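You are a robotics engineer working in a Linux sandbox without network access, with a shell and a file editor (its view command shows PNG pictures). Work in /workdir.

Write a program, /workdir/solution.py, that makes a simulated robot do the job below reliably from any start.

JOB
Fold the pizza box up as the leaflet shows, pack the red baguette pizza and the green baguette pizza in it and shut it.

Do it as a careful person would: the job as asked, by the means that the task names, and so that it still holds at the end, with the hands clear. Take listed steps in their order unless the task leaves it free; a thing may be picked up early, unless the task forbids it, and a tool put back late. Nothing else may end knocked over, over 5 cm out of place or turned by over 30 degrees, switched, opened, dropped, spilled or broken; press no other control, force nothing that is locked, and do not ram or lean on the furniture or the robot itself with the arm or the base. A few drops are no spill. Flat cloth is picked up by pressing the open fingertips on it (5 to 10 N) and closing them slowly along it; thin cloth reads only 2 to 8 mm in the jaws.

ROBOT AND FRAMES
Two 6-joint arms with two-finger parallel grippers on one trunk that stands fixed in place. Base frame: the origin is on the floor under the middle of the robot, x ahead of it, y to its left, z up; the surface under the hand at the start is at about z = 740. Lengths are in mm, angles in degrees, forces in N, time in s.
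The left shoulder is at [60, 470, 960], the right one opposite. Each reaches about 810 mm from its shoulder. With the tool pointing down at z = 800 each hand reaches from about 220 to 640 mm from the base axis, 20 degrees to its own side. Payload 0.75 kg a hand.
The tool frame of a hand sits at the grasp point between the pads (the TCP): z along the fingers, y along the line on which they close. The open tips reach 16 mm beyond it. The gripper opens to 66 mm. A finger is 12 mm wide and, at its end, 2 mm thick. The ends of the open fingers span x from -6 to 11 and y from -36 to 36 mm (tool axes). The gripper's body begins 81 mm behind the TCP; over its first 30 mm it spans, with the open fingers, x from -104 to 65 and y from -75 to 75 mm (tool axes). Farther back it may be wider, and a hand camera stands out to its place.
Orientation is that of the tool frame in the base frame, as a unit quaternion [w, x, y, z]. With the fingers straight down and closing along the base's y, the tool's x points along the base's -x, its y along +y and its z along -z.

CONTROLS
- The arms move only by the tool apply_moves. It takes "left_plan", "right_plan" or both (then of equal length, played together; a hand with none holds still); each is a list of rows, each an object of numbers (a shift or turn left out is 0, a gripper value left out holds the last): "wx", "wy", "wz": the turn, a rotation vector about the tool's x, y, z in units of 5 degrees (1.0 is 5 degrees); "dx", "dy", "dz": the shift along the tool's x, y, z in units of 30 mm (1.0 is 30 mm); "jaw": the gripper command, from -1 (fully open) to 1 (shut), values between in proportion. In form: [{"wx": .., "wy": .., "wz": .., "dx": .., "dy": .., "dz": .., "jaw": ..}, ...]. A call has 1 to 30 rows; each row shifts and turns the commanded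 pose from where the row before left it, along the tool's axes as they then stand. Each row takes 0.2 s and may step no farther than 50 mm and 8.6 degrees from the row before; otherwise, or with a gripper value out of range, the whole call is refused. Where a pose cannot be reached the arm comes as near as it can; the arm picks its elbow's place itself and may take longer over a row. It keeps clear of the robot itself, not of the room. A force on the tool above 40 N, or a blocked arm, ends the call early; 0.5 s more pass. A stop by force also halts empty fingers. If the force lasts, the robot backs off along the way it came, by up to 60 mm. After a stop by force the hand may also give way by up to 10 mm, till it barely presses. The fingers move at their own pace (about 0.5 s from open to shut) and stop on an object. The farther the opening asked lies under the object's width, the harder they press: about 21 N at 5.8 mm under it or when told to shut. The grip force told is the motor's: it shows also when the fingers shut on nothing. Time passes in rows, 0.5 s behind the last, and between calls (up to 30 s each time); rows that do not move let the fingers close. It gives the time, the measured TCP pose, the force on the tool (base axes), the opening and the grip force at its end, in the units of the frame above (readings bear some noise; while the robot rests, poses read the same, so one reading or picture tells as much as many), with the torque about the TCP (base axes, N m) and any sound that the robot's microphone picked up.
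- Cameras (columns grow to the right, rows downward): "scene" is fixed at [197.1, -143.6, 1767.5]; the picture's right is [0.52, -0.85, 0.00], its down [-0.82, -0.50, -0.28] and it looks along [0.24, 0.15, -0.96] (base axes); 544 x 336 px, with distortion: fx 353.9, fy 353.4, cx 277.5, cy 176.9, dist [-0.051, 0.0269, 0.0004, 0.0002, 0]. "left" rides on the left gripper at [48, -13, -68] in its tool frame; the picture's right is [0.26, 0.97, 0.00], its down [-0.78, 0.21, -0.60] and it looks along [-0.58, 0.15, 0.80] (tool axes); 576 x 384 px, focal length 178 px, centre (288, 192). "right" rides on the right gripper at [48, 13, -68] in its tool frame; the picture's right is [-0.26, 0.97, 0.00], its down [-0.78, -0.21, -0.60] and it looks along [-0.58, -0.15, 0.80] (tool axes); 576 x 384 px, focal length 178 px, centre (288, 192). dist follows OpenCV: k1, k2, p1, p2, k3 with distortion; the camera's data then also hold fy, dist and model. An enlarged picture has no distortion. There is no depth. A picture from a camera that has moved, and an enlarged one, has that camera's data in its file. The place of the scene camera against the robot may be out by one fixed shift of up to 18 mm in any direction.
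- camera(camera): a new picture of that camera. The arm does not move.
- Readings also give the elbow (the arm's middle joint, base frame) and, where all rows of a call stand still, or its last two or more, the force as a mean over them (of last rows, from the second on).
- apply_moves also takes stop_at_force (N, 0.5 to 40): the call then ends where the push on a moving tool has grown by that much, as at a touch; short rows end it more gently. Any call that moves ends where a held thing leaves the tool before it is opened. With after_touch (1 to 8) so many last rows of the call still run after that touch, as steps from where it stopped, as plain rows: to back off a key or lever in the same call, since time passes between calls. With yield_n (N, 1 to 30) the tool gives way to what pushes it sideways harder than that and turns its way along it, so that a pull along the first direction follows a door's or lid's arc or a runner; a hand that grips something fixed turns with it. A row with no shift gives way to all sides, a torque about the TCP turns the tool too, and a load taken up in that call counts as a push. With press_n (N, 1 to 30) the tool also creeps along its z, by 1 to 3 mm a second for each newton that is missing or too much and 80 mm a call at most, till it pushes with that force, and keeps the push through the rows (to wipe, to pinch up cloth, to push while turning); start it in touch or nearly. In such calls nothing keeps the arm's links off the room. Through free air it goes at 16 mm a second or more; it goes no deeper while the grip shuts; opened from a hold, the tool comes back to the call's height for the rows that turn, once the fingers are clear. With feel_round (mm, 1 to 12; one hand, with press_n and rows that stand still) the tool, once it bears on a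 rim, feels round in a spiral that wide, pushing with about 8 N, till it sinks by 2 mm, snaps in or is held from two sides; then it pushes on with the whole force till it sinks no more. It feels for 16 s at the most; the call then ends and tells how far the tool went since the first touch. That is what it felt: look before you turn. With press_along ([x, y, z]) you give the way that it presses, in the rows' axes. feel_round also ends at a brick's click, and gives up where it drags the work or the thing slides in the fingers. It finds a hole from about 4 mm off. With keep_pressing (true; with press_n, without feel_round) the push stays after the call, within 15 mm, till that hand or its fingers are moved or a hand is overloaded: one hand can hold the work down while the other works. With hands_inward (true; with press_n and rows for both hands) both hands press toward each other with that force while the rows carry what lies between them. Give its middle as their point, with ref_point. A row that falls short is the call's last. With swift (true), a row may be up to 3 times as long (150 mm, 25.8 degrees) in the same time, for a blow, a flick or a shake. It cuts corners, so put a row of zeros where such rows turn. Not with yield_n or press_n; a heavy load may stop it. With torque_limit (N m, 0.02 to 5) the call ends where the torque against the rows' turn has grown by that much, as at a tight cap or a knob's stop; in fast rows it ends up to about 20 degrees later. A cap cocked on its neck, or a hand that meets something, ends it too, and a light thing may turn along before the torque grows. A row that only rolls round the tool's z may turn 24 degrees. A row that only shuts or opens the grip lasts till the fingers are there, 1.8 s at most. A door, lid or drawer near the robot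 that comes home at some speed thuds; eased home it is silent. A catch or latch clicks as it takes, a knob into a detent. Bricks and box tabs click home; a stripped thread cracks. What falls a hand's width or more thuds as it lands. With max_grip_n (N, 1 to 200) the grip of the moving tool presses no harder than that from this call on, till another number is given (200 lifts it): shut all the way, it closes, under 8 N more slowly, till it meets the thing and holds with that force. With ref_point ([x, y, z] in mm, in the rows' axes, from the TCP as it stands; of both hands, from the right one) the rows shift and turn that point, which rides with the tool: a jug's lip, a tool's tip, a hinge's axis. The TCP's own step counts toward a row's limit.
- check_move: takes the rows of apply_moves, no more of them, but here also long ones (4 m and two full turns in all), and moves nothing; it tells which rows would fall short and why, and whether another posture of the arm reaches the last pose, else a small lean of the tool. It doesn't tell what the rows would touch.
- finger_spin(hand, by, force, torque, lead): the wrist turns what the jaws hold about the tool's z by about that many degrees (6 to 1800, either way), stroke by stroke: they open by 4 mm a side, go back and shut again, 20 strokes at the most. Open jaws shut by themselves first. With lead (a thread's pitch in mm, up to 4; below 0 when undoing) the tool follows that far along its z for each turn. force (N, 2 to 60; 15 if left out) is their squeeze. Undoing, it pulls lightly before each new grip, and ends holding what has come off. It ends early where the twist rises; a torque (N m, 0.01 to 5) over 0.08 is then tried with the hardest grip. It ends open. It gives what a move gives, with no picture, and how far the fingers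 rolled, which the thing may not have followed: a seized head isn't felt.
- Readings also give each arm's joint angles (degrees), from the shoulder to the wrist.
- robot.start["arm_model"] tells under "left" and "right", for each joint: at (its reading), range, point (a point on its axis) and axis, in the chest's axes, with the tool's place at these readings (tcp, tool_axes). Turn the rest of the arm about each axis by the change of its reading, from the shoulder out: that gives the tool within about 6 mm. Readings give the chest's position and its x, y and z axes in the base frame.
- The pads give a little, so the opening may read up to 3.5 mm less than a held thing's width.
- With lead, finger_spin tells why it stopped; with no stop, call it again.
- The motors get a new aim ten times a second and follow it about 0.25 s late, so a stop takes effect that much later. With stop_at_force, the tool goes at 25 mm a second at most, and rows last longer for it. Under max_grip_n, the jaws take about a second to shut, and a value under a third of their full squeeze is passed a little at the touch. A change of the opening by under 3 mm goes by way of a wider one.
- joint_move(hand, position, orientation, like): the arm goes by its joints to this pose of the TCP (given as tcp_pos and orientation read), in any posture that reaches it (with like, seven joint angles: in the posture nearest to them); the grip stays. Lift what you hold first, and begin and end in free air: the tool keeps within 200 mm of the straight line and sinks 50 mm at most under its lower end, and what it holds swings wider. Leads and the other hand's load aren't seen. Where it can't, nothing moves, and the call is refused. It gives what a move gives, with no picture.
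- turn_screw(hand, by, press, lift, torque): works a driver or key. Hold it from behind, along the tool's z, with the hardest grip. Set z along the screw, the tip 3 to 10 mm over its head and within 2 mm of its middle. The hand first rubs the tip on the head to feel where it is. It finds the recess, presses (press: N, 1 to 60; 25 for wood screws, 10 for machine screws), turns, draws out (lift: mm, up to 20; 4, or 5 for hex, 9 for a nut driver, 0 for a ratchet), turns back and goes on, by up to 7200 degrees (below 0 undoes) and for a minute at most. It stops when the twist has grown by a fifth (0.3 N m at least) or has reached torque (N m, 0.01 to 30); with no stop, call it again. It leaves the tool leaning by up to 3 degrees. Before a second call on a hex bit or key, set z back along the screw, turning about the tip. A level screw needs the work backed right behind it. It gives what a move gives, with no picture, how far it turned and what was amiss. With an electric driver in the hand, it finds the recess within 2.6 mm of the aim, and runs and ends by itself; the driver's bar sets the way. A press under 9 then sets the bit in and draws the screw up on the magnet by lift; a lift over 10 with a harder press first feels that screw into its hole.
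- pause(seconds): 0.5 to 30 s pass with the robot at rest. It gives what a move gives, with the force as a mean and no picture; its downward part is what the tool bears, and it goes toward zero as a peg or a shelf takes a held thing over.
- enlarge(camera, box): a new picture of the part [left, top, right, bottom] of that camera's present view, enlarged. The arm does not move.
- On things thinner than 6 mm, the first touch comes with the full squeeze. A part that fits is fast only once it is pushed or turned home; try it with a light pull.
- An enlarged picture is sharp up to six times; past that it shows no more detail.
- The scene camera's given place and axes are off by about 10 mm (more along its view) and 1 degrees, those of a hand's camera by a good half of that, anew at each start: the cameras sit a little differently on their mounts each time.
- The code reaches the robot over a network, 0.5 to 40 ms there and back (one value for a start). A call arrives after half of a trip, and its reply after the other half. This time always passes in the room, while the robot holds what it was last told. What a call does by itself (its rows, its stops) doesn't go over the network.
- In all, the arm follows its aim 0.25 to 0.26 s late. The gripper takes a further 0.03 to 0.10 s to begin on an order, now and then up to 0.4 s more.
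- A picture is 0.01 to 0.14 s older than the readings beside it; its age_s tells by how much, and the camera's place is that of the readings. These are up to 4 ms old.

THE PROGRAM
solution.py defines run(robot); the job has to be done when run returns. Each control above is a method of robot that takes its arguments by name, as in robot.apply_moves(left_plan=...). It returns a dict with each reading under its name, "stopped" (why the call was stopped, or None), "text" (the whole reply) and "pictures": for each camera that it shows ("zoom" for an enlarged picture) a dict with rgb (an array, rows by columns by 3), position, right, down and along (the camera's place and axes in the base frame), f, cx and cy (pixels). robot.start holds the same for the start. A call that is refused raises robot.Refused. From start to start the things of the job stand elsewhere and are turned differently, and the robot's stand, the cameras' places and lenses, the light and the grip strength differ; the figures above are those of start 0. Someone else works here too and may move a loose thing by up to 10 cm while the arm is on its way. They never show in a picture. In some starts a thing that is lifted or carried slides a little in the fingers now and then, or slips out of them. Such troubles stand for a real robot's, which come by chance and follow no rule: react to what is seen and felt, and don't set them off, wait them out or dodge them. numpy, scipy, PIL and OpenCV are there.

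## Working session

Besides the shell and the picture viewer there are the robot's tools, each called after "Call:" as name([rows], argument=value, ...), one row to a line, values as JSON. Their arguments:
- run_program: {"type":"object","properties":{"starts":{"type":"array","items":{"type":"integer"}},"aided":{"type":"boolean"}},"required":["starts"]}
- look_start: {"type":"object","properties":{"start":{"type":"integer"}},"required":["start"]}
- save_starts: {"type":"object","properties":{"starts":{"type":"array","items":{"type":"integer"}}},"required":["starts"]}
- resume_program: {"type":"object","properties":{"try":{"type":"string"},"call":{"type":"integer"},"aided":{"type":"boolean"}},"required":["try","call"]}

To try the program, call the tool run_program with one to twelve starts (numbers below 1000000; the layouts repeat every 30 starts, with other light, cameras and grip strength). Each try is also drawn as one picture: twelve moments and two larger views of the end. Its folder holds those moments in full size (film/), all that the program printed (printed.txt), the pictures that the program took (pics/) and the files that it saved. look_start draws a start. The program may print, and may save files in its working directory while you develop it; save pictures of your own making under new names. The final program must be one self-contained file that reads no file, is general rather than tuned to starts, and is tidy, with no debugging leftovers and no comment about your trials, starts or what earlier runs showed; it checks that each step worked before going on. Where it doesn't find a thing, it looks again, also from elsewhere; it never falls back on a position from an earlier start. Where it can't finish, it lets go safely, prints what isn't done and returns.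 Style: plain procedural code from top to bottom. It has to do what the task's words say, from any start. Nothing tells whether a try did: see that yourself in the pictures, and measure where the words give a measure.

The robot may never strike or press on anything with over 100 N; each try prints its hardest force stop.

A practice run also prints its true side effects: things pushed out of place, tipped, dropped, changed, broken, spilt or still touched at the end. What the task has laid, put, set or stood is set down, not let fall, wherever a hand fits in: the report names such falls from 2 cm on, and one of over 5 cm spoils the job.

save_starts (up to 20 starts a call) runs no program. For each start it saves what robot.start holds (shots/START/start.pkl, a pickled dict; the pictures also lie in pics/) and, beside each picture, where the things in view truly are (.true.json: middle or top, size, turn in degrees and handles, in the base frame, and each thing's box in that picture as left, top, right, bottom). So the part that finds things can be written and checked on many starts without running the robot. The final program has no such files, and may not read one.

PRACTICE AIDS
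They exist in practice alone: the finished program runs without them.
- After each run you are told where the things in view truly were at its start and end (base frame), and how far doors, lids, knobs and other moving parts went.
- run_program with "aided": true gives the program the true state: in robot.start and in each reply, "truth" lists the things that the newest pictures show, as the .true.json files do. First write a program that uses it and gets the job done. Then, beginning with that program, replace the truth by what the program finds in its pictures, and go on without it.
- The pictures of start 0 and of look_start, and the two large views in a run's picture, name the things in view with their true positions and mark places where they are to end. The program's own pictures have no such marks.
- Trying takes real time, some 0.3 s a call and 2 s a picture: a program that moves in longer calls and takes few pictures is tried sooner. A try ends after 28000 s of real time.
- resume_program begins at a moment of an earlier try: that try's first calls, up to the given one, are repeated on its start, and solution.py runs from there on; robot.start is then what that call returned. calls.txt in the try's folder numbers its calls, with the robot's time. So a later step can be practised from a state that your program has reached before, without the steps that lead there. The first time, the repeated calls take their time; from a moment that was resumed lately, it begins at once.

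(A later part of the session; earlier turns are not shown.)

```bash
cd /workdir; cat w/sight.py
```

```text
# ---------------------------------------------------------------- pictures

def develop(camera, raw):
    """A picture with its colour maps, its camera's place as well as it is known, and the balls that block its view."""
    smooth = cv2.GaussianBlur(raw['rgb'].astype(np.float32), (0, 0), 0.7) + 4
    palest = np.median(smooth[smooth[..., 2] >= np.percentile(smooth[..., 2], 96)], 0)
    u, _, vt = np.linalg.svd(np.array([raw['right'], raw['down'], raw['along']], float).T)
    eye = vec(*raw['position']), u @ vt
    if camera in HANDS:
        mount = ARM[camera].setdefault('mount', ride(inverse(read_pose(camera)), eye))
        q = motor_joints(camera)
        body = balls(camera, q + ARM[camera]['offset'], S['reply'][camera + '_opening'])[:FINGERS]
        pic = dict(raw, hand=camera, joints=q, eye=ride(true_pose(camera), mount), body=body)
    else:
        palest = S.setdefault('palest', palest)
        pic = dict(raw, eye=S.get('view', eye), body=np.concatenate([whole_arm(h, ARM[h]['q']) for h in HANDS]))
    red, green, blue = np.moveaxis(np.float32(smooth / palest), 2, 0)
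    return dict(pic, white=blue - 2 * np.maximum(red - blue, 0), hue=np.log(green / np.sqrt(red * blue)), warmth=np.log(red / blue),
                light=np.log(green))


def picture(camera):
    reply = S['robot'].camera(camera=camera)
    seen(reply)
    return develop(camera, reply['pictures'][camera])


def close_up(points, margin):
    """An enlarged picture of the part of the scene that holds the points."""
    whole = develop('scene', S['robot'].start['pictures']['scene'])
    uv, depth = project(whole, whole['eye'], points)
    margin, size = margin * whole['f'] / depth.min(), vec(*whole['rgb'].shape[1::-1])
    box = np.r_[np.clip(uv.min(0) - margin, 0, size - 40), np.clip(uv.max(0) + margin, 40, size)]
    reply = S['robot'].enlarge(camera='scene', box=[int(x) for x in box])
    seen(reply)
    return develop('scene', reply['pictures']['zoom'])


def seen(reply):
    pass


def project(pic, eye, points):
    """Pixels of the points and their depths."""
    q = (points - eye[0]) @ eye[1]
    depth = np.maximum(q[:, 2], 1e-3)
    x, y = q[:, 0] / depth, q[:, 1] / depth
    if pic.get('dist') is not None:
        k1, k2, p1, p2, k3 = pic['dist']
        r2 = np.minimum(x * x + y * y, 1.5)
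        g = 1 + k1 * r2 + k2 * r2 ** 2 + k3 * r2 ** 3
        x, y = x * g + 2 * p1 * x * y + p2 * (r2 + 2 * x * x), y * g + p1 * (r2 + 2 * y * y) + 2 * p2 * x * y
    return np.c_[pic['f'] * x + pic['cx'] - 0.5, pic.get('fy', pic['f']) * y + pic['cy'] - 0.5], q[:, 2]


def hidden(eye, points, body):
    """Which points lie behind the balls."""
    rays, centres = points - eye, body[:, :3] - eye
    rays /= np.linalg.norm(rays, axis=1)[:, None]
    along = np.maximum(rays @ centres.T, 0)
    return ((centres ** 2).sum(1) - along ** 2 < (body[:, 3] + 0.012 * along) ** 2).any(1)


def level_grid(middle, half, step):
    """A square of points on a level plane: rows along x, columns along y."""
    x, y = np.mgrid[-half:half + 1, -half:half + 1] * step
    return middle + np.stack([x, y, 0 * x], 2)


def sample(pic, image, grid):
    """What an image of the picture shows at the grid's points. Not a number where they are out of sight."""
    points = grid.reshape(-1, 3)
    uv, depth = project(pic, pic['eye'], points)
    uv[(depth < 20) | hidden(pic['eye'][0], points, pic['body'])] = -99
    uv = np.clip(uv, -99, 9999).reshape(*grid.shape[:2], 2).astype(np.float32)
    return cv2.remap(image, uv[..., 0], uv[..., 1], cv2.INTER_LINEAR, borderValue=np.nan)


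def search(top, grid, template, turns):
    """How well a template fits a view from above at best, and at which x, y and turn."""
    half, found = len(template) // 2, []
    for yaw in turns:
        turned = cv2.warpAffine(np.float32(template), cv2.getRotationMatrix2D((half, half), float(yaw), 1), template.shape)
        match = cv2.matchTemplate(np.float32(np.nan_to_num(top)), turned, cv2.TM_CCORR)
        i, j = np.unravel_index(match.argmax(), match.shape)
        found.append((match[i, j], *grid[i + half, j + half, :2], yaw))
    return max(found)[0], vec(*max(found)[1:])


# ---------------------------------------------------------------- seeing the box

def make_slab(name):
    """A panel's bounding planes, how squarely each must be seen to look pale, and points and directions on its edges."""
    outline, planes, edges = np.array(PANELS[name][3], float), [(0, 0, 1, CARD, 0), (0, 0, -1, 0, 0.17)], []
    creases = [PANELS[n][1:3] for n in PANELS if name in (n, PANELS[n][0]) and n != 'base']
    hull = cv2.convexHull(np.float32(outline))[:, 0].astype(float)
    for a, b in zip(hull, np.roll(hull, -1, 0)):
        normal = unit(vec(b[1] - a[1], a[0] - b[0]))
        cut = all(abs(((a + b) / 2 - point) @ out) > 1 for point, out in creases)
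        planes.append((*normal, 0, normal @ a, 2 * cut))
    for a, b in zip(outline, np.roll(outline, -1, 0)):
        n = int(np.linalg.norm(b - a) / 7 + 0.5)
        edges += [(*(a + (b - a) * (k + 0.5) / n), z, *unit(b - a), 0) for k in range(n) for z in (0, CARD)]
    return np.array(planes, float), np.array(edges)


SLABS = {name: make_slab(name) for name in PANELS}
FRONT = ('front wall', 'wall top', 'inner wall')
BACK = ('back wall', 'lid', 'flap')
SIDES = ('far side', 'near side')
FRONT_EARS = ('far front ear', 'near front ear')
EARS = ('far back ear', 'near back ear') + FRONT_EARS
WINGS = ('far wing', 'near wing')
HINGES = [(name,) for name in PANELS if name != 'base'] + [FRONT, BACK]


def all_poses(box, fold):
    poses = {'base': box}
    for name, (parent, point, out, _) in list(PANELS.items())[1:]:
        R, point = turn(vec(out[1], -out[0], 0) * fold[name]), vec(*point, CARD / 2)
        poses[name] = ride(poses[parent], (point - R @ point, R))
    return poses


def cast(eye, rays, poses):
    """Which rays first meet a pale face of the card, and which meet the card at all."""
    nearest, found = np.full(len(rays), np.inf), np.zeros(len(rays), bool)
    rays = rays / np.linalg.norm(rays, axis=1)[:, None]
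    for name, (planes, _) in SLABS.items():
        normals = planes[:, :3] @ poses[name][1].T
        slope = normals @ rays.T + 1e-9
        t = (planes[:, 3] - normals @ (eye - poses[name][0]))[:, None] / slope
        entries = np.where(slope < 0, t, 0)
        entry = entries.max(0)
        hit = np.flatnonzero((entry < np.where(slope > 0, t, np.inf).min(0)) & (entry < nearest))
        face = entries[:, hit].argmax(0)
        nearest[hit], found[hit] = entry[hit], -slope[face, hit] > planes[face, 4]
    return found, nearest < np.inf


def borders(pic, box, fold):
    """Where the picture should step from pale card to something else: panels, flat points, pixels, directions."""
    poses, eye = all_poses(box, fold), pic['eye']
    panel = np.concatenate([np.full(len(SLABS[n][1]), k) for k, n in enumerate(PANELS)])
    flat = np.concatenate([SLABS[n][1][:, :3] for n in PANELS])
    points = np.concatenate([carried(poses[n], SLABS[n][1][:, :3]) for n in PANELS])
    ways = np.concatenate([SLABS[n][1][:, 3:] @ poses[n][1].T for n in PANELS])
    rays = points - eye[0]
    aside = np.cross(rays, ways)
    length = np.linalg.norm(aside, axis=1) / np.linalg.norm(rays, axis=1)
    aside /= (length[:, None] + 1e-9) * pic['f']
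    before, behind = cast(eye[0], np.r_[rays - 0.1 * aside, rays + 0.1 * aside], poses)[0].reshape(2, -1)
    aside[behind] *= -1
    k = np.flatnonzero((before != behind) & (length > 0.35))
    before, behind = cast(eye[0], np.r_[rays[k] - 1.2 * aside[k], rays[k] + 1.2 * aside[k]], poses)[0].reshape(2, -1)
    k = k[before & ~behind & ~hidden(eye[0], points[k], pic['body'])]
    uv, depth = project(pic, eye, points[k])
    across = project(pic, eye, points[k] + aside[k])[0] - uv
    inside = (depth > 25) & (uv > 4).all(1) & (uv < vec(*pic['white'].shape[::-1]) - 5).all(1)
    return panel[k][inside], flat[k][inside], uv[inside], across[inside] / np.linalg.norm(across[inside], axis=1)[:, None]


def steps_at(pic, uv, across, radius):
    """How far off the nearest fall in whiteness lies from each pixel, and how clear it is (0 to 1)."""
    s = np.arange(-radius - 1.5, radius + 1.51, 0.5)
    grid = np.float32(uv[:, None] + s[None, :, None] * across[:, None])
    if not len(uv):
        return np.zeros(0), np.zeros(0)
    white = cv2.remap(pic['white'], grid[..., 0], grid[..., 1], cv2.INTER_LINEAR, borderMode=cv2.BORDER_REPLICATE)
    fall, s, k = white[:, :-4] - white[:, 4:], s[2:-2], np.arange(len(uv))
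    peak = (fall[:, 1:-1] >= fall[:, :-2]) & (fall[:, 1:-1] > fall[:, 2:])
    i = (np.minimum(fall[:, 1:-1], 0.25) * peak * (1 - 0.5 * np.abs(s[1:-1]) / radius)).argmax(1) + 1
    a, b, c = fall[k, i - 1], fall[k, i], fall[k, i + 1]
    off = s[i] + np.clip(0.25 * (a - c) / np.minimum(a - 2 * b + c, -1e-6), -0.5, 0.5)
    return off, np.clip(b / 0.12 - 0.4, 0, 1) * peak[k, i - 1]


def support(pic, box, fold, within=1.2):
    """For each expected border point, its panel and how well the picture bears it out (0 to 1)."""
    panel, _, uv, across = borders(pic, box, fold)
    off, clear = steps_at(pic, uv, across, 2 * within)
    return panel, clear * np.exp(-(off / within) ** 2)


def merit(pic, box, fold, within=1.2):
    return (support(pic, box, fold, within)[1] - 0.3).sum()


def fit_box(pic, box, fold, doubt, radii):
    """Draws the box's place and folds to the borders in the picture. Doubt tells how far each fold may be out."""
    free = [name for name in doubt if doubt[name] > 0]
    first, spread = np.r_[numbers_of(box), [fold[n] for n in free]], vec(30, 30, 8, *[doubt[n] for n in free])
    state = lambda x: (box_pose(x[:3]), {**fold, **dict(zip(free, x[3:]))})
    x = first
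    for radius in radii:
        panel, flat, uv, across = borders(pic, *state(x))
        off, clear = steps_at(pic, uv, across, radius)

        def errors(x):
            p, R = (np.array(part)[panel] for part in zip(*all_poses(*state(x)).values()))
            pixels = project(pic, pic['eye'], p + np.einsum('nij,nj->ni', R, flat))[0]
            return ((pixels - uv) * across).sum(1) - off

        slopes = np.array([errors(x + 0.01 * d) - errors(x) for d in np.eye(len(x))]).T / 0.01
        step = np.zeros(len(x))
        for scale in np.geomspace(radius, radius / 4, 4):
            weight = clear / (1 + ((slopes @ step - off) / scale) ** 2) / (2 * scale) ** 2
            step = np.linalg.solve(slopes.T * weight @ slopes + np.diag(spread ** -2), slopes.T @ (weight * off) - (x - first) / spread ** 2)
        x = x + step
    return state(x)


def box_dots(fold=None):
    return np.concatenate([carried(pose, DOTS[name]) for name, pose in all_poses(S['box'], fold or S['fold']).items()])


def shadow_of_box(pic, grid):
    """The cells of a grid that the box covers in the picture."""
    met = cast(pic['eye'][0], grid.reshape(-1, 3) - pic['eye'][0], all_poses(S['box'], S['fold']))[1]
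    return np.uint8(met.reshape(grid.shape[:2]))


def grown(mask, cells):
    return cv2.dilate(np.uint8(mask), cv2.getStructuringElement(cv2.MORPH_ELLIPSE, (2 * cells + 1, 2 * cells + 1)))


def spot_box(pic, reach, most):
    """Roughly where the box's pale shape lies, within some reach and turn of where it was."""
    half = int(np.linalg.norm(box_dots() - S['box'][0], axis=1).max() / 4) + 12
    inside = shadow_of_box(pic, level_grid(S['box'][0], half, 4)).astype(int)
    template = 0.3 * inside + (grown(1 - inside, 6) & inside) - (grown(inside, 6) - inside)
    grid = level_grid(S['box'][0], half + reach // 4, 4)
    top = np.clip((sample(pic, pic['white'], grid) - 0.45) / 0.15, -1, 1)
    return box_pose(search(top, grid, template, np.arange(-most, most + 1, 3))[1] + (0, 0, box_numbers()[2]))


def follow_box(pic, beliefs, worked, trust):
    """The box's place and folds that explain the picture best. The first belief is trusted more than others."""
    hoped = beliefs[0][1]
    doubt = {name: 10 if name in worked else 3 if angle > 2 else 0.5 for name, angle in hoped.items()
             if name not in ('base', *S['fixed'])}
    worth = lambda state, within=1.2: merit(pic, *state, within) - sum(
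        (trust if name in worked else 20) * min(1, ((state[1][name] - hoped[name]) / 22) ** 2)
        + 100 * (state[1][name] < (-60 if name in EARS else -3)) for name in doubt)
    best = max((fit_box(pic, *belief, doubt, (6, 4, 2.5, 2)) for belief in beliefs), key=worth)
    for names in [names for names in HINGES if names[0] in doubt] if borne_out(pic, *best) > 0.35 else ():
        panel, borne = support(pic, *best, 2)
        borne = borne[np.isin(panel, [list(PANELS).index(n) for n in family(names[0])])]
        if (len(borne) > 5 and borne.mean() < 0.55) or (len(names) == 1 and names[0] in worked):
            spread = np.arange(40 * len(names) ** 2)[:, None] * vec(0.618034, 0.754878, 0.569840)[:len(names)] % 1
            guesses = [(best[0], {**best[1], **dict(zip(names, 165 * part - 45 if names[0] in EARS else 120 * part))}) for part in spread]
            guesses.sort(key=lambda state: -worth(state, 1 + len(names)))
            loose = {**doubt, **dict.fromkeys(names, 10)}
            best = max([best] + [fit_box(pic, *guess, loose, (6, 4, 2)) for guess in guesses[:3 * len(names)]], key=worth)
    return best


def borne_out(pic, box, fold):
    borne = support(pic, box, fold, 1.5)[1]
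    return borne.sum() / max(len(borne), 40)


# ---------------------------------------------------------------- seeing the pizzas and the rest of the table

SAUCE = 15          # heights over a pizza's underside
TOPPING = 17
BOARD = 12
PIZZAS = ('red', 'green')


def spot_pizza(pic, name, middle, reach, step, turns):
    """How well the pizza's oval of sauce is seen (about 0.5 at best), and its frame if it lies at the middle's height."""
    half = int(84 / step)
    x, y, _ = np.moveaxis(level_grid(np.zeros(3), half, step), 2, 0)
    oval = lambda more, x=x, y=y: np.abs(x / (16 + more)) ** 3 + np.abs(y / (63 + more)) ** 3 < 1
    template = np.mean([oval(more) * 2 for more in (-1, 1, 3, 5, 7)], 0) - oval(19)
    grid = level_grid(middle + UP * SAUCE, half + int(reach / step), step)
    hue, warmth, light = (sample(pic, pic[key], grid) for key in ('hue', 'warmth', 'light'))
    hue -= np.nanmedian(np.r_[hue.ravel(), 0])
    sauce = np.clip((-hue - 0.1) / 0.1 if name == 'red' else (hue - 0.3 * np.maximum(warmth - 0.15, 0) - 0.04) / 0.07, 0, 1)
    too_thick = 1 - grown(np.nan_to_num(sauce) < 0.3, int(24 / step))
    sauce[grown(too_thick, int(27 / step)) > 0] = 0
    for _ in range(5):
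        match, place = search(sauce, grid, template, turns)
        pizza = vec(*place[:2], middle[2]), rot_z(place[2])
        across, along, _ = np.moveaxis((grid - pizza[0]) @ pizza[1], 2, 0)
        near, spine = oval(10, across, along), (np.abs(across) < 6) & (np.abs(along) < 50)
        topping = (sauce < 0.7) & (warmth > 0.15) & (light > np.median(np.r_[light[near & (sauce > 0.7)], 0]) + 0.06)
        unseen = np.isnan(sauce[near]).mean()
        if unseen < 0.4 if reach < 50 else unseen < 0.15 and topping[spine].mean() > 0.2:
            return match / oval(0).sum(), pizza
        sauce[near] *= 0
    return 0, pizza


def survey(pic):
    """Notes the table's near edge, the outlines of low things, balls for the tall things behind, and the pizzas."""
    grid = level_grid(vec(480, 130, TABLE), 100, 6)[45:155]
    white, hue, warmth, light = (sample(pic, pic[key], grid) for key in ('white', 'hue', 'warmth', 'light'))
    x = grid[..., 0]
    known = np.isfinite(hue) & (grown(shadow_of_box(pic, grid), 2) == 0)
    wood = known & (warmth > 0.15) & (white < 0.5)
    bare = known & (np.abs(hue - np.median(hue[wood])) < 0.07) & (np.abs(warmth - np.median(warmth[wood])) < 0.11)
    bare &= light > median_filter(np.where(bare, light, np.median(light[bare])), 19) - 0.3
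    first = bare.argmax(0)
    S['edge'] = np.median(x[first, 0][(first > 0) & known[first - 1, np.arange(len(first))] & (x[first, 0] < 330)])
    filled = cv2.morphologyEx(np.uint8(known & ~bare & (x > S['edge'] + 15)), cv2.MORPH_OPEN, np.ones((3, 3))) > 0
    tall = cv2.morphologyEx(np.uint8(filled & (x > 500) & (warmth < 0.15)), cv2.MORPH_OPEN, np.ones((11, 11))) > 0
    S['clutter'] = grid[filled & (grown(~filled, 2) > 0)][:, :2]
    feet = grid[tall.argmax(0), np.arange(len(first))][tall.any(0)][::4]
    S['things'] = np.reshape([(x + 30 + 0.58 * z, y, TABLE + z, 30) for x, y, _ in feet for z in range(0, 270, 35)], (-1, 4))
    for name in set(PIZZAS) - set(S['packed']):
        match, pizza = spot_pizza(pic, name, vec(430, 0, TABLE + BOARD), 480, 3, range(0, 180, 9))
        if match > 0.2:
            S['pizzas'][name] = pizza


def rest_places(h):
    """Postures at the hand's own side, those first that hide least of the table's middle from the scene camera."""
    eye = develop('scene', S['robot'].start['pictures']['scene'])['eye'][0]
    points, found = level_grid(vec(420, 120, TABLE), 15, 30)[9:22].reshape(-1, 3), []
    for x, y, z in product((270, 330, 400), (400, 470, 540, 620), (1000, 1080)):
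        q, margin = joints_for(h, (vec(x, -y * SIGN[h], z), axes(-UP, vec(0, 1, 0))), np.zeros(6))
        if margin > 10:
            found.append((hidden(eye, points, whole_arm(h, q)).sum() + y / 25 + z / 25, q))
    return [q for _, q in sorted(found, key=lambda entry: entry[0])]


def look(before, trust, touched=()):
    """Parks the hands and finds the box's place and folds anew. They may also still be as they were before."""
    folds, found = [S['fold'], before], []
    worked = [name for name in PANELS if abs(before[name] - S['fold'][name]) > 1 or name in touched]
    for reach in (0, 160, 260):
        if reach > 200:
            for h in HANDS:
                ARM[h]['park'] = next(q for q in rest_places(h) if np.abs(q - ARM[h]['park']).max() > 20)
        park()
        if reach:
            S['box'] = spot_box(picture('scene'), reach, 60)
        pic = close_up(np.concatenate([box_dots(fold) for fold in folds]), 40)
        state = follow_box(pic, list(product((S['box'], spot_box(pic, 40, 9)), folds)), worked, trust)
        found.append((borne_out(pic, *state), state))
        share, state = max(found, key=lambda entry: entry[0])
        if share > (0.55 if reach else 0.72):
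            S['box'] = state[0]
            S['fold'].update({n: a for n, a in state[1].items()
                              if n in worked or abs(a - S['fold'][n]) > (7 if S['fold'][n] else 16)})
            S['share'] = share
            return
    raise Trouble('the box is not to be seen')


def check_unmoved():
    """Makes sure that the box still lies where it was seen."""
    pic, fold = close_up(box_dots(), 60), S['fold']
    box = fit_box(pic, S['box'], fold, {}, (5, 3, 2))[0]
    if borne_out(pic, box, fold) < 0.6:
        box = max(box, fit_box(pic, spot_box(pic, 120, 30), fold, {}, (8, 5, 3, 2))[0], key=lambda box: merit(pic, box, fold))
    S['check'] = borne_out(pic, S['box'], fold), borne_out(pic, box, fold), numbers_of(box) - box_numbers()
    if np.abs(numbers_of(box) - box_numbers()).max() > 3 and merit(pic, box, fold) > merit(pic, S['box'], fold) + 15:
        raise Trouble('the box has been moved')


def find_pizza(name):
    """Looks for a pizza with the scene camera, and failing that with a hand's camera from over the table."""
    for h, y in ((None, 0), ('right', -280), ('right', -60), ('left', 120), ('left', 340)):
        if h:
            travel(h, joints_for(h, (vec(330, y, 1030), axes(-UP, vec(0, 1, 0))))[0], 66)
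        match, pizza = spot_pizza(picture(h or 'scene'), name, vec(430, 0, TABLE + BOARD), 480, 3, range(0, 180, 9))
        park()
        if not h and match > 0.15:
            middle = vec(*pizza[0][:2], TABLE + (CARD if np.abs(in_box(pizza[0])).max() < 90 else BOARD))
            match, pizza = spot_pizza(close_up(middle[None], 110), name, middle, 24, 1, numbers_of(pizza)[2] + np.arange(-12, 13))
        S['match'] = match
        if match > 0.25:
            S['pizzas'][name] = pizza
            return
    raise Trouble(f'the {name} pizza is not to be seen')


# ---------------------------------------------------------------- calibration

def misfit(pic, eye, match):
    points, pixels, across = match
    return ((project(pic, eye, points)[0] - pixels) * across).sum(1)


def match_blank(pic, box):
    """Fits the camera's pose to the flat blank. Gives that pose in the box frame and the borders that agree."""
    start, x = ride(inverse(box), pic['eye']), np.zeros(6)
    for radius in (20, 14, 9, 6, 4, 2.5, 2.5):
        _, flat, uv, across = borders(pic, ride(pic['eye'], inverse(nudged(start, x))), S['fold'])
        off, clear = steps_at(pic, uv, across, radius)
        match = tuple(part[clear > 0.5] for part in (flat, uv + across * off[:, None], across))
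        x = least_squares(lambda x: np.r_[misfit(pic, nudged(start, x), match) * 8 / radius, x[:3] / 10, x[3:] / 2],
                          x, loss='cauchy').x
    good = np.abs(misfit(pic, nudged(start, x), match)) < 1
    return nudged(start, x), tuple(part[good] for part in match)


def viewpoints(h, count):
    """Postures, as unlike each other as can be, from which the hand's camera sees much of the blank's edge."""
    rng, pic = np.random.default_rng(0), S['robot'].start['pictures'][h]
    edge, options = carried(S['box'], [(u, v, 0) for u, v in mirrored(HALF_OUTLINE)]), []
    for _ in range(4000):
        z = rot_z(rng.uniform(0, 360)) @ rot_y(rng.uniform(0, 50)) @ -UP
        pose = (vec(rng.uniform(260, 500), S['box'][0][1] + rng.uniform(-220, 220), rng.uniform(830, 950)),
                axes(z, rot_z(rng.uniform(0, 360))[:, 0]))
        corners, eye = carried(pose, list(product((-104, 65), (-75, 75), [-81]))), ride(pose, ARM[h]['mount'])
        if corners[:, 2].min() < 850 or corners[:, 0].max() > 570 or corners[:, 0].min() < 200 or eye[1][2, 2] > -0.65:
            continue
        q, margin = joints_for(h, pose, np.zeros(6))
        uv, depth = project(pic, eye, edge)
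        free = (depth > 50) & (np.abs(uv[:, 0] - 288) < 280) & (uv[:, 1] > 5)
        free &= (uv[:, 1] < 130) | ((np.abs(uv[:, 0] - 288) < 60) & (uv[:, 1] < 380))
        if margin > 10 and abs(q[3]) < 80 and q[4] > 20 and abs(q[5]) < 150 and free.mean() > 0.3:
            options.append(q)
    weight = vec(2, 1, 1, 1.5, 1.5, 0.6)
    chosen = options[:1]
    while len(chosen) < min(count, len(options)):
        chosen.append(max(options, key=lambda q: min(np.linalg.norm((q - c) * weight) for c in chosen)))
    return sorted(chosen, key=lambda q: q[5] * SIGN[h])


def adjust(pictures):
    """Joint offsets, shoulder places, camera mounts and the blank's pose that explain all the pictures."""
    first = box_numbers()
    spread = np.r_[30, 30, 10, np.tile([1.5] * 3 + [2.5] * 3 + [3] * 3 + [6] * 3 + [0.6] * 3, 2)]

    def parts(x, h):
        y = x[3 + 15 * HANDS.index(h):][:15]
        return y[:6], shoulder(h) + y[6:9], nudged(ARM[h]['mount'], y[9:])

    def errors(x, pic):
        offset, root, mount = parts(x, pic['hand'])
        eye = ride(chain(root, pic['joints'] + offset), mount)
        return misfit(pic, ride(inverse(box_pose(first + x[:3])), eye), pic['match'])

    x = np.zeros(len(spread))
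    for softness in (4, 0.7):
        x = least_squares(lambda x: np.concatenate([errors(x, p) / softness for p in pictures] + [3 * x / spread]),
                          x, loss='soft_l1', x_scale=spread, max_nfev=15).x
    return {h: parts(x, h) for h in HANDS}, box_pose(first + x[:3]), [np.median(np.abs(errors(x, p))) for p in pictures]


def view_of_blank():
    """Finds the flat blank with the scene camera. Gives the camera's pose in the box frame."""
    S['box'] = spot_box(picture('scene'), 220, 60)
    pic = close_up(box_dots(), 30)
    eye, match = match_blank(pic, S['box'])
    S['box'] = fit_box(pic, S['box'], S['fold'], {}, (8, 5, 3))[0]
    if len(match[0]) < 150:
        raise Trouble('the blank is not to be seen')
    return eye


def calibrate():
    """Shows the flat blank to both hands' cameras from many postures, and learns the arms' and the cameras' errors."""
    for h in HANDS:
        develop(h, S['robot'].start['pictures'][h])
        ARM[h]['park'] = rest_places(h)[0]
    go(**{h: swing(h, *[ARM[h]['park']] * 6, opening=0) for h in HANDS})
    for h in HANDS:     # newtons of grip for each millimetre that the jaws are told to close further
        ARM[h]['firmness'] = np.clip(S['reply'][h + '_finger_force'] / 7.6, 1.5, 4)
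    view_of_blank()
    survey(picture('scene'))
    for _ in range(3):
        pictures, before = [], box_numbers()
        for h in HANDS:
            for q in viewpoints(h, 9):
                travel(h, q, 66)
                pic = picture(h)
                pic['match'] = match_blank(pic, spot_box(pic, 70, 9))[1]
                pictures += [pic] if len(pic['match'][0]) > 60 else []
            park(h)
        eye = view_of_blank()
        if np.abs(box_numbers() - before).max() > 2 or min(sum(p['hand'] == h for p in pictures) for h in HANDS) < 4:
            continue
        arms, box, errors = adjust(pictures)
        S['calibration'] = len(pictures), np.median(errors), max(errors), numbers_of(box)
        if np.median(errors) < 0.7:
            S['box'], S['view'] = box, ride(box, eye)
            for h in HANDS:
                ARM[h]['offset'], ARM[h]['root'], ARM[h]['mount'] = arms[h]
                ARM[h]['q'] = ARM[h]['park'] = ARM[h]['q'] + ARM[h]['offset']
            survey(picture('scene'))
            return
    raise Trouble('the arms cannot be calibrated')
```

```bash
cd /workdir; cat w/core.py; cat w/dev.py
```

```text
import re
from contextlib import suppress
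from itertools import groupby, islice, product, tee

import cv2
import numpy as np
from scipy.ndimage import median_filter
from scipy.optimize import least_squares
from scipy.spatial import cKDTree
from scipy.spatial.distance import cdist
from scipy.spatial.transform import Rotation

HANDS = ('left', 'right')
SIGN = {'left': -1.0, 'right': 1.0}
TABLE = 740.0
CARD = 2.8
S = {}      # the robot, its last reply and what is known of the things
ARM = {}    # for each hand: calibration, wanted joint angles, last command


class Trouble(Exception):
    """A step that cannot be finished."""


# ---------------------------------------------------------------- geometry

def vec(*x):
    return np.array(x, float)


UP = vec(0, 0, 1)


def unit(v):
    return np.asarray(v, float) / np.linalg.norm(v)


def sin(deg):
    return np.sin(np.radians(deg))


def cos(deg):
    return np.cos(np.radians(deg))


def rot_x(a):
    c, s = cos(a), sin(a)
    return np.array([[1, 0, 0], [0, c, -s], [0, s, c]])


def rot_y(a):
    c, s = cos(a), sin(a)
    return np.array([[c, 0, s], [0, 1, 0], [-s, 0, c]])


def rot_z(a):
    c, s = cos(a), sin(a)
    return np.array([[c, -s, 0], [s, c, 0], [0, 0, 1]])


def turn(w):
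    """The matrix of a rotation vector in degrees."""
    return cv2.Rodrigues(np.radians(np.asarray(w, float)))[0]


def turn_of(R):
    return np.degrees(Rotation.from_matrix(R).as_rotvec())


def axes(z, y):
    """Tool axes with the fingers along z, closing as nearly along y as they can."""
    z = unit(z)
    y = unit(y - z * np.dot(y, z))
    return np.c_[np.cross(y, z), y, z]


def between(a, b, t):
    return a[0] + (b[0] - a[0]) * t, a[1] @ turn(turn_of(a[1].T @ b[1]) * t)


def ride(a, b):
    """The pose b, given in the frame a."""
    return a[0] + a[1] @ b[0], a[1] @ b[1]


def inverse(a):
    return -a[1].T @ a[0], a[1].T


def nudged(a, x):
    return a[0] + x[:3], turn(x[3:6]) @ a[1]


# ---------------------------------------------------------------- arm model

LIMITS = np.array([[-175, 175], [-104, 70], [18, 178], [-175, 175], [-105, 126], [-175, 175]], float)
DEADBAND = vec(0.25, 0.56, 0.47, 0.15, 0.12, 0.38)     # degrees lost to friction
STIFFNESS = vec(79, 246, 240, 54, 86, 17)              # N m / rad
HAND_LENGTH = 199.7


def shoulder(h):
    return vec(60, -470 * SIGN[h], 960)


def chain(root, q):
    """TCP, tool axes, elbow and wrist for six joint angles."""
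    upper = rot_z(q[0]) @ rot_y(q[1])
    elbow = root + upper @ vec(60, 0, 300)
    fore = upper @ rot_y(q[2])
    wrist = elbow + fore[:, 2] * 300
    R = fore @ rot_z(q[3]) @ rot_y(q[4]) @ rot_z(q[5])
    return wrist + R[:, 2] * HAND_LENGTH, R, elbow, wrist


def solve_chain(root, pose, near):
    """Joint angles for a pose and the margin to the nearest limit (negative: out of reach)."""
    d = pose[0] - pose[1][:, 2] * HAND_LENGTH - root
    r, far, upper = np.hypot(d[0], d[1]), np.linalg.norm(d), np.hypot(60, 300)
    bend = np.arccos(np.clip((far ** 2 - upper ** 2 - 300 ** 2) / (600 * upper), -1, 1))
    crank = np.arctan2(60, 300)
    lift = np.arctan2(r, d[2]) - np.arctan2(300 * np.sin(bend), upper + 300 * np.cos(bend)) - crank
    arm = np.degrees([np.arctan2(d[1], d[0]), lift, bend + crank])
    M = (rot_z(arm[0]) @ rot_y(arm[1] + arm[2])).T @ pose[1]
    options = [np.r_[arm, np.degrees([np.arctan2(s * M[1, 2], s * M[0, 2]), s * np.arccos(np.clip(M[2, 2], -1, 1)),
                                      np.arctan2(s * M[2, 1], -s * M[2, 0])])] for s in (1, -1)]
    room = lambda q: np.minimum(q - LIMITS[:, 0], LIMITS[:, 1] - q)
    q = min(options, key=lambda q: np.abs(q - near).sum() + 20 * np.maximum(8 - room(q)[3:], 0).sum())
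    return np.clip(q, *LIMITS.T), min(np.delete(room(q), 2).min(), (upper + 299 - far) / 2)


def pose_of(h, q):
    return chain(ARM[h]['root'], q)[:2]


def joints_for(h, pose, near=None):
    return solve_chain(ARM[h]['root'], pose, ARM[h]['q'] if near is None else near)


def read_pose(h):
    w, x, y, z = S['reply'][h + '_orientation']
    return vec(*S['reply'][h + '_tcp_pos']), Rotation.from_quat([x, y, z, w]).as_matrix()


def read_joints(h):
    j, s = S['reply'][h + '_joint angles'], SIGN[h]
    return vec(s * j[0], j[1], j[3], s * j[4], j[5], s * j[6])


def motor_joints(h):
    """The motors' angles, refined by the pose reading where the wrist allows it."""
    coarse = read_joints(h)
    fine = solve_chain(shoulder(h), read_pose(h), coarse)[0]
    return fine if np.abs(fine - coarse).max() < 1 else coarse


def true_pose(h):
    return pose_of(h, motor_joints(h) + ARM[h]['offset'])


def tip_now(h):
    p, R = true_pose(h)
    return p + R @ ARM[h]['tip']


def force(h):
    return vec(*S['reply'][h + '_ft_force'])


def torque(h):
    return vec(*S['reply'][h + '_wrist_torque']) * 1000


def give(h, q, push):
    """How far the joints give way (degrees) to the arm's weight and to a push of the tip."""
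    root = ARM[h]['root']
    p, R, elbow, wrist = chain(root, q)
    fore = rot_z(q[0]) @ rot_y(q[1] + q[2])
    across = rot_z(q[0])[:, 1]
    spin = np.array([UP, across, across, fore[:, 2], fore @ rot_z(q[3])[:, 1], R[:, 2]])
    origin = np.array([root, root, elbow, wrist, wrist, wrist])
    moment = lambda point, f: (np.cross(point - origin, f) * spin).sum(1)
    sag = moment(wrist + R[:, 2] * 90, -UP) * vec(0, 0.95 / 400, 0.55 / 300, 0.65 / 90, 0.35 / 90, 0)
    return sag - np.degrees(moment(p + R @ ARM[h]['tip'], push) / 1000 / STIFFNESS)


# ---------------------------------------------------------------- motion
# A way is a list of (joint angles, opening in mm or None, push of the tip in N or None).

def command(h, q, push):
    """The pose to command so that the soft arm really gets to q and pushes as asked."""
    a = ARM[h]
    a['lead'] = np.clip(a['lead'] + 4 * (q - a['q']), -DEADBAND, DEADBAND)
    a['q'] = q
    if push is not None:
        a['push'] = np.asarray(push, float)
    return chain(shoulder(h), q - a['offset'] + a['lead'] + a['bias'] - give(h, q, a['push']))[:2]


def rows_for(h, way):
    """The rows that play a way, and the hand's state after each."""
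    rows, states = [], []
    for q, opening, push in way:
        a, b = ARM[h]['sent'], command(h, q, push)
        size = max(np.linalg.norm(b[0] - a[0]) / 48, np.linalg.norm(turn_of(a[1].T @ b[1])) / 8.3)
        b = ARM[h]['sent'] = between(a, b, 1 / size) if size > 1 else b
        shift, w = a[1].T @ (b[0] - a[0]) / 30, turn_of(a[1].T @ b[1]) / 5
        row = dict(zip(('dx', 'dy', 'dz', 'wx', 'wy', 'wz'), map(float, np.r_[shift, w])))
        if opening is not None:
            row['jaw'] = float(np.clip(1 - opening / 33, -1, 1))
        rows.append(row)
        states.append(dict(ARM[h]))
    return rows, states


def note(reply):
    S['reply'] = reply
    S['clicks'] += reply['text'].count('click')


def lose_track():
    """A stop puts the commanded poses back to about where the hands are."""
    for h in HANDS:
        ARM[h].update(sent=read_pose(h), sure=False)


def send(h, q, push=None):
    """Commands a posture outright, by a joint move, so that rows start from a known pose again."""
    pose, j, s = command(h, q, push), q - ARM[h]['offset'], SIGN[h]
    x, y, z, w = Rotation.from_matrix(pose[1]).as_quat().tolist()
    with suppress(S['robot'].Refused):
        note(S['robot'].joint_move(hand=h, position=pose[0].tolist(), orientation=[w, x, y, z],
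                                   like=vec(s * j[0], j[1], 0, j[2], s * j[3], j[4], s * j[5]).tolist()))
        ARM[h].update(sent=pose, sure=True)
        if S['reply']['stopped']:
            lose_track()


def anchor():
    """Starts afresh from where the hands are."""
    lose_track()
    for h in HANDS:
        ARM[h].update(q=motor_joints(h) + ARM[h]['offset'], lead=np.zeros(6), bias=np.zeros(6), extra=np.zeros(3))
        send(h, ARM[h]['q'], np.zeros(3))


def resume():
    """Brings the commands back to what was wanted before a stop. A hard push is built up anew in rows."""
    lose_track()
    pushes = {h: ARM[h]['push'] for h in HANDS if np.linalg.norm(ARM[h]['push']) > 12}
    for h in HANDS:
        send(h, ARM[h]['q'], np.zeros(3) if h in pushes else None)
    if pushes:
        go(**{h: [(ARM[h]['q'], None, push * part) for part in (0.35, 0.7, 1)] for h, push in pushes.items()})


def go(left=None, right=None, carrying=False, **options):
    """Plays the ways together. Card that slides out from between the fingers is no reason to stop."""
    ways = {h: list(w) for h, w in (('left', left), ('right', right)) if w}
    count, done = max(map(len, ways.values())), 0
    for way in ways.values():
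        way += [(way[-1][0], None, None)] * (count - len(way))
    while done < count:
        plans = {h: rows_for(h, way[done:done + 30]) for h, way in ways.items()}
        note(S['robot'].apply_moves(**{h + '_plan': plans[h][0] for h in ways}, **options))
        stop = S['reply']['stopped'] or ''
        if 'left the tool' in stop and not carrying:
            row = min(int(re.search(r'\d+|$', stop).group() or 30), 30, count - done)
            for h in ways:
                ARM[h].update(plans[h][1][row - 1])
            resume()
            done += row
        elif stop or 'short by' in S['reply']['text']:
            anchor()
            raise Trouble(f"the arm stopped: {stop or 'it fell short'}")
        else:
            done += 30


def sweep(h, way):
    """Plays a way through free air. Rows can lose the arm where its wrist is straight, so joint moves do that part."""
    bends = np.abs([ARM[h]['q'][4]] + [q[4] for q, _, _ in way])
    for straight, group in groupby(zip(np.minimum(bends[:-1], bends[1:]) < 7, way), key=lambda entry: entry[0]):
        part = [step for _, step in group]
        if not straight:
            go(**{h: part})
        for q, _, _ in part[(len(part) - 1) % 4::4] if straight else ():
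            send(h, q)
            if S['reply']['stopped']:
                anchor()
                raise Trouble(f'the {h} arm was stopped on its way')
    if not ARM[h]['sure']:
        send(h, ARM[h]['q'])


def swing(h, *stops, opening=None):
    """A way through the stops that is straight in joint space."""
    way = []
    for q0, q1 in zip((ARM[h]['q'],) + stops, stops):
        n = int(np.abs(q1 - q0).max() / 9) + 1
        while True:
            qs = np.linspace(q0, q1, n + 1)
            poses = [pose_of(h, q) for q in qs]
            if all(np.linalg.norm(a[0] - b[0]) < 32 and np.linalg.norm(turn_of(a[1].T @ b[1])) < 6
                   for a, b in zip(poses, poses[1:])):
                break
            n += 1 + n // 8
        way += [(q, opening, None) for q in qs[1:]]
    return way


def line(h, pose, opening=None, push=None, rows=1, after=None):
    """A straight way to the pose, over which the push changes evenly. It may go on from the end of another way."""
    q, _, old = after[-1] if after else (ARM[h]['q'], None, ARM[h]['push'])
    new = old if push is None else np.asarray(push, float)
    start, way = pose_of(h, q), list(after or [])
    size = max(np.linalg.norm(pose[0] - start[0]) / 28, np.linalg.norm(turn_of(start[1].T @ pose[1])) / 5.5,
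               np.linalg.norm(new - old) / 9)
    n = max(rows, int(np.ceil(size)))
    for k in range(1, n + 1):
        q, margin = joints_for(h, between(start, pose, k / n), q)
        if margin < -8:
            raise Trouble(f'the {h} hand cannot reach {np.round(pose[0])}')
        way.append((q, opening, old + (new - old) * k / n))
    return way


def wanted(h):
    return pose_of(h, ARM[h]['q'])


def move(h, *poses, opening=None, push=None, rows=1, **options):
    way = None
    for pose in poses:
        way = line(h, pose, opening, push, rows, way)
    go(**{h: way}, **options)


def shift(h, by, **how):
    p, R = wanted(h)
    move(h, (p + by, R), **how)


def at_tip(h, point, R):
    return point - R @ ARM[h]['tip'], R


def trim(h):
    """Learns what is left of the tracking error, in free air."""
    a = ARM[h]
    a['bias'] = np.clip(a['bias'] + a['q'] - a['offset'] - motor_joints(h), -1.5, 1.5)


def begin(robot):
    S.update(robot=robot, reply=robot.start, box=box_pose((420, 100, 0)), fold=dict.fromkeys(PANELS, 0.0),
             things=np.zeros((0, 4)), clutter=np.zeros((0, 2)), pizzas={}, packed={}, set={}, tried=[], fixed=(), clicks=0)
    for h in HANDS:
        ARM[h] = dict(root=shoulder(h), offset=np.zeros(6), tip=vec(1, 0, 16))
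    anchor()


# ---------------------------------------------------------------- the blank
# Box frame: u across the blank, v along it toward the lid, z up from the table.

HALF_OUTLINE = [
    (0, -207), (34, -207), (34, -209.8), (68, -209.8), (68, -207), (86, -207), (89, -156.6), (89, -150),
    (92.3, -150), (92.3, -96), (95.2, -96), (95.2, -153), (133, -153), (143, -133), (143, -93.3), (144.7, -93.3),
    (144.7, 93.3), (143, 93.3), (143, 133), (133, 153), (95.2, 153), (95.2, 96), (92, 96), (92, 149.7),
    (87.2, 149.7), (87.2, 156), (98, 159), (106, 165), (114, 174), (123, 188), (132.8, 206), (132.8, 309.5),
    (87.2, 327), (87.2, 333), (83, 333.5), (71, 378.5), (0, 378.5)]


def box_point(u, v, z):
    return S['box'][0] + S['box'][1] @ vec(u, v, z)


def box_dir(u, v, z):
    return S['box'][1] @ vec(u, v, z)


def in_box(point):
    return (point - S['box'][0]) @ S['box'][1]


def box_pose(x):
    return vec(x[0], x[1], TABLE), rot_z(x[2])


def numbers_of(pose):
    return vec(*pose[0][:2], np.degrees(np.arctan2(pose[1][1, 0], pose[1][0, 0])))


def box_numbers():
    return numbers_of(S['box'])


# ================================================================ DEV ONLY
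import pickle, os, base64, zlib, traceback
np.set_printoptions(precision=1,suppress=True,linewidth=200)
TRUE={'near side':'left side','far side':'right side','near front ear':'left front ear','far front ear':'right front ear','near back ear':'left back ear','far back ear':'right back ear','front wall':'front wall','wall top':'wall top','inner wall':'inner wall','back wall':'back wall','lid':'lid','near wing':'left lid wing','far wing':'right lid wing','flap':'lid flap'}
SHORT=dict(zip(TRUE,'ns fs nfe ffe nbe fbe F T I B lid nw fw flap'.split()))
D={'calls':0,'watch':0}
import time
class Counted:
    def __init__(s,r): s.r=r; s.start=dict(r.start); s.Refused=r.Refused
    def __getattr__(s,n):
        f=getattr(s.r,n)
        def g(**k):
            t=time.time(); D['calls']+=1; r=f(**k); D['time']=r.get('time_s',D.get('time'))
            e=D.setdefault('timing',{}).setdefault(n,[0,0]); e[0]+=1; e[1]+=time.time()-t; return r
        return g
def seen(reply):
    if 'truth' in reply:
        t=reply['truth']; t=t['things'] if isinstance(t,dict) else t
        D.setdefault('T',{}).update({x['name']:x for x in t}); D['fresh']={x['name'] for x in t}
_note=note
def note(r):
    _note(r); seen(r)
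    D.setdefault('log',[]).append(({h:(ARM[h]['q'],ARM[h]['push'],ARM[h]['tip'],ARM[h]['sent']) for h in ARM if 'push' in ARM[h]},{k:v for k,v in r.items() if k not in ('pictures','truth')},S.get('box')))
    for l in r['text'].split('\n'):
        if not l.startswith(('left_','right_','time_s','chest')) and l.strip() and any(w in l for w in ('short','sound','click','hear','thud')): say('TEXT',l[:120])
    if r['stopped']: say('STOP',D['calls'],r['stopped'][:90].replace('stopped in ','').replace('the force on the tool passed its limit','40 N').split(';')[0])
def fb(h): return (force(h)@S['box'][1]).round(0).astype(int).tolist()
def tb(h): return in_box(tip_now(h))
def zoom(at=None,size=240):
    sc=D.get('sc') or S['robot'].camera(camera='scene')['pictures']['scene']; D['sc']={k:v for k,v in sc.items() if k!='rgb'}
    eye=(vec(*sc['position']),np.array([sc['right'],sc['down'],sc['along']]).T); at=box_point(0,60,20) if at is None else at
    c,d=project(sc,eye,at[None]); c=c[0]; w=size*sc['f']/d[0]*1.6
    r=S['robot'].enlarge(camera='scene',box=[int(x) for x in (max(0,c[0]-w),max(0,c[1]-w*.62),min(544,c[0]+w),min(336,c[1]+w*.62))]); seen(r); return r
def truth_text(changed=False):
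    if 'T' not in D: return ''
    T=D['T']; b=T.get('pizza box',{}); o=[]; last=D.setdefault('shown',{})
    for n,t in TRUE.items():
        k='pizza box '+t
        if k in T and (abs(T[k]['now']-last.get(n,0))>1.5 if changed else abs(T[k]['now'])>1.5): o.append(f"{SHORT[n]}={T[k]['now']:.0f}{'' if k in D['fresh'] else '?'}"); last[n]=T[k]['now']
    return ('' if changed else f"{[int(x) for x in b.get('centre',[])]} {b.get('yaw')} ")+(f"t{b.get('tilt')} " if b.get('tilt') else '')+' '.join(o)
def ints(x): return ','.join(str(int(round(v))) for v in x)
def watch(h,tag=''):
    if D.get('op') in ZOOM: zoom(tip_now(h),170)
    seen(S['reply'])
    e=in_box(wanted(h)[0])-in_box(true_pose(h)[0])
    log(' ',h[0],tag if isinstance(tag,str) else round(tag),ints(tb(h)),'e',ints(e),'f',ints(fb(h)),'o',ints((S['reply'][h+'_opening'],S['reply'][h+'_finger_force'])),truth_text(True))
def true_box():
    T=D['T']; b=T['pizza box']; a=[];w=[]
    for n in ('front wall','back wall','near side','far side'):
        k='pizza box '+TRUE[n]
        if k in D['fresh'] and k in T:
            x=T[k]['axis']; d=PANELS[n][2]; a.append(np.degrees(np.arctan2(x[1],x[0])-np.arctan2(-d[0],d[1])))
            p=np.array(T[k]['pivot'][:2])-b['centre'][:2]; a.append(np.degrees(np.arctan2(p[1],p[0])-np.arctan2(d[1],d[0])))
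    y=b['yaw']+np.mean([0]+[(x-b['yaw']+180)%360-180 for x in a])
    return vec(b['centre'][0],b['centre'][1],y)
ZOOM=(); STOP_AT=None
def log(*a):
    with open('log.txt','a') as f: _print(*a,file=f)
_print=print
QUIET=True
def print(*a,**k):
    log(*a)
    if not QUIET or str(a[0]).startswith(('EXC','END','DONE','halt')): _print(*a,**k)
def say(*a): print('  ',*a)
def report():
    last=D.setdefault('last',{}); o=' '.join(f'{SHORT[n]}={a:.0f}' for n,a in S['fold'].items() if abs(a-last.get(n,0))>3.5)
    last.update({n:a for n,a in S['fold'].items() if abs(a-last.get(n,0))>3.5}); e=''
    if 'T' in D and 'pizza box' in D['T']:
        d=box_numbers()-true_box(); D.setdefault('delta',d*(1,1,0)); d=d-D['delta']
        bad=[f"{SHORT[n]}:{D['T']['pizza box '+t]['now']:.0f}/{S['fold'][n]:.0f}" for n,t in TRUE.items() if 'pizza box '+t in D['fresh'] and abs(D['T']['pizza box '+t]['now']-S['fold'][n])>4.5]
        if np.abs(d).max()>2.2: bad.append(f'pose {d}')
        if bad: e=' !'+' '.join(bad)
        log('TRUE',truth_text())
    return f"{ints(box_numbers())} q{S.get('share',0)*100:.0f} {o}{e}"
_attempt=attempt
def attempt(plan,step,*d):
    checkpoint(); c=D['calls']; D['op']=step.__name__; tag=[step.__name__.split('_')[-1]]+[SHORT.get(x,x) if isinstance(x,str) else '' for x in d[:1]]
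    log('BEGIN',c,*tag)
    def planned(*d):
        e=plan(*d); h=e[1][0] if isinstance(e[1][0],str) else e[1][1][0]; tag.append(f'{h[0]}{e[0]:.0f}'); return e
    try: ok=_attempt(planned,step,*d)
    finally:
        if 'check' in S: log('check',S.pop('check'))
        print(f'c{c}',*tag,report(),flush=True)
        if step is pack: say('z',S.get('z'),'m%.2f'%S.get('match',0),[numbers_of(p) for p in S['packed'].values()])
    D['ops']=D.get('ops',0)+1
    if STOP_AT and STOP_AT(): raise SystemExit
    return ok
def checkpoint():
    st={'pictures':{k:dict(v,rgb=v['rgb'].shape) for k,v in S['robot'].start['pictures'].items()}}
    s={k:v for k,v in S.items() if k!='robot'}; s['reply']={k:v for k,v in S['reply'].items() if k not in ('pictures','truth')}
    st=(s,ARM,{k:v for k,v in D.items() if k!='log'},st)
    open(f"ck_{D['calls']}.txt",'w').write(base64.b64encode(zlib.compress(pickle.dumps(st))).decode())
def restore(robot):
    s,a,d,st=pickle.loads(zlib.decompress(base64.b64decode(CK))); S.update(tried=[],fixed=()); S.update(s,robot=robot); ARM.update({h:{'firmness':2.6,'sure':True,**a[h]} for h in a}); D.update(d); D['ops']=0
    for v in st['pictures'].values(): v['rgb']=np.zeros(v['rgb'],np.uint8)
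    robot.start=st
_all_packed=all_packed
def all_packed():
    r=_all_packed(); log('PIZZAS',{n:ints(numbers_of(p)) for n,p in S['packed'].items()},{n:ints(numbers_of(p)) for n,p in S['pizzas'].items()},
        [(n[:3],ints(t['centre']),ints(in_box(vec(*t['centre']))),round(t['yaw'])) for n,t in D.get('T',{}).items() if 'baguette' in n and 'centre' in t]); return r
def first(): pass
def run(robot):
    robot=Counted(robot); t0=time.time()
    try:
        if CK: restore(robot); first()
        else: begin(robot); seen(robot.start); D['stage']=0
        for D['stage'] in range(D['stage'],len(STAGES)):
            STAGES[D['stage']][1]()
            if D['stage']==0: c=S['calibration']; print('cal',c[0],'%.2f %.2f'%c[1:3],ints(c[3]),'edge',S['edge'],list(S['pizzas']),'%.0fs'%(time.time()-t0))
        print('DONE')
    except SystemExit: checkpoint(); print('halt',D['calls'])
    except Exception as e:
        print('EXC',repr(e),[(f.name,f.lineno) for f in traceback.extract_tb(e.__traceback__)][1:])
        try: zoom(); print(truth_text())
        except Exception: pass
    finally:
        pickle.dump(D.get('log'),open('log.pkl','wb')); log(D.get('timing'))
        print('END %.0fs'%(time.time()-t0),'cpu %.0f'%time.process_time(),'sim',D.get('time'),'calls',D['calls'])
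```

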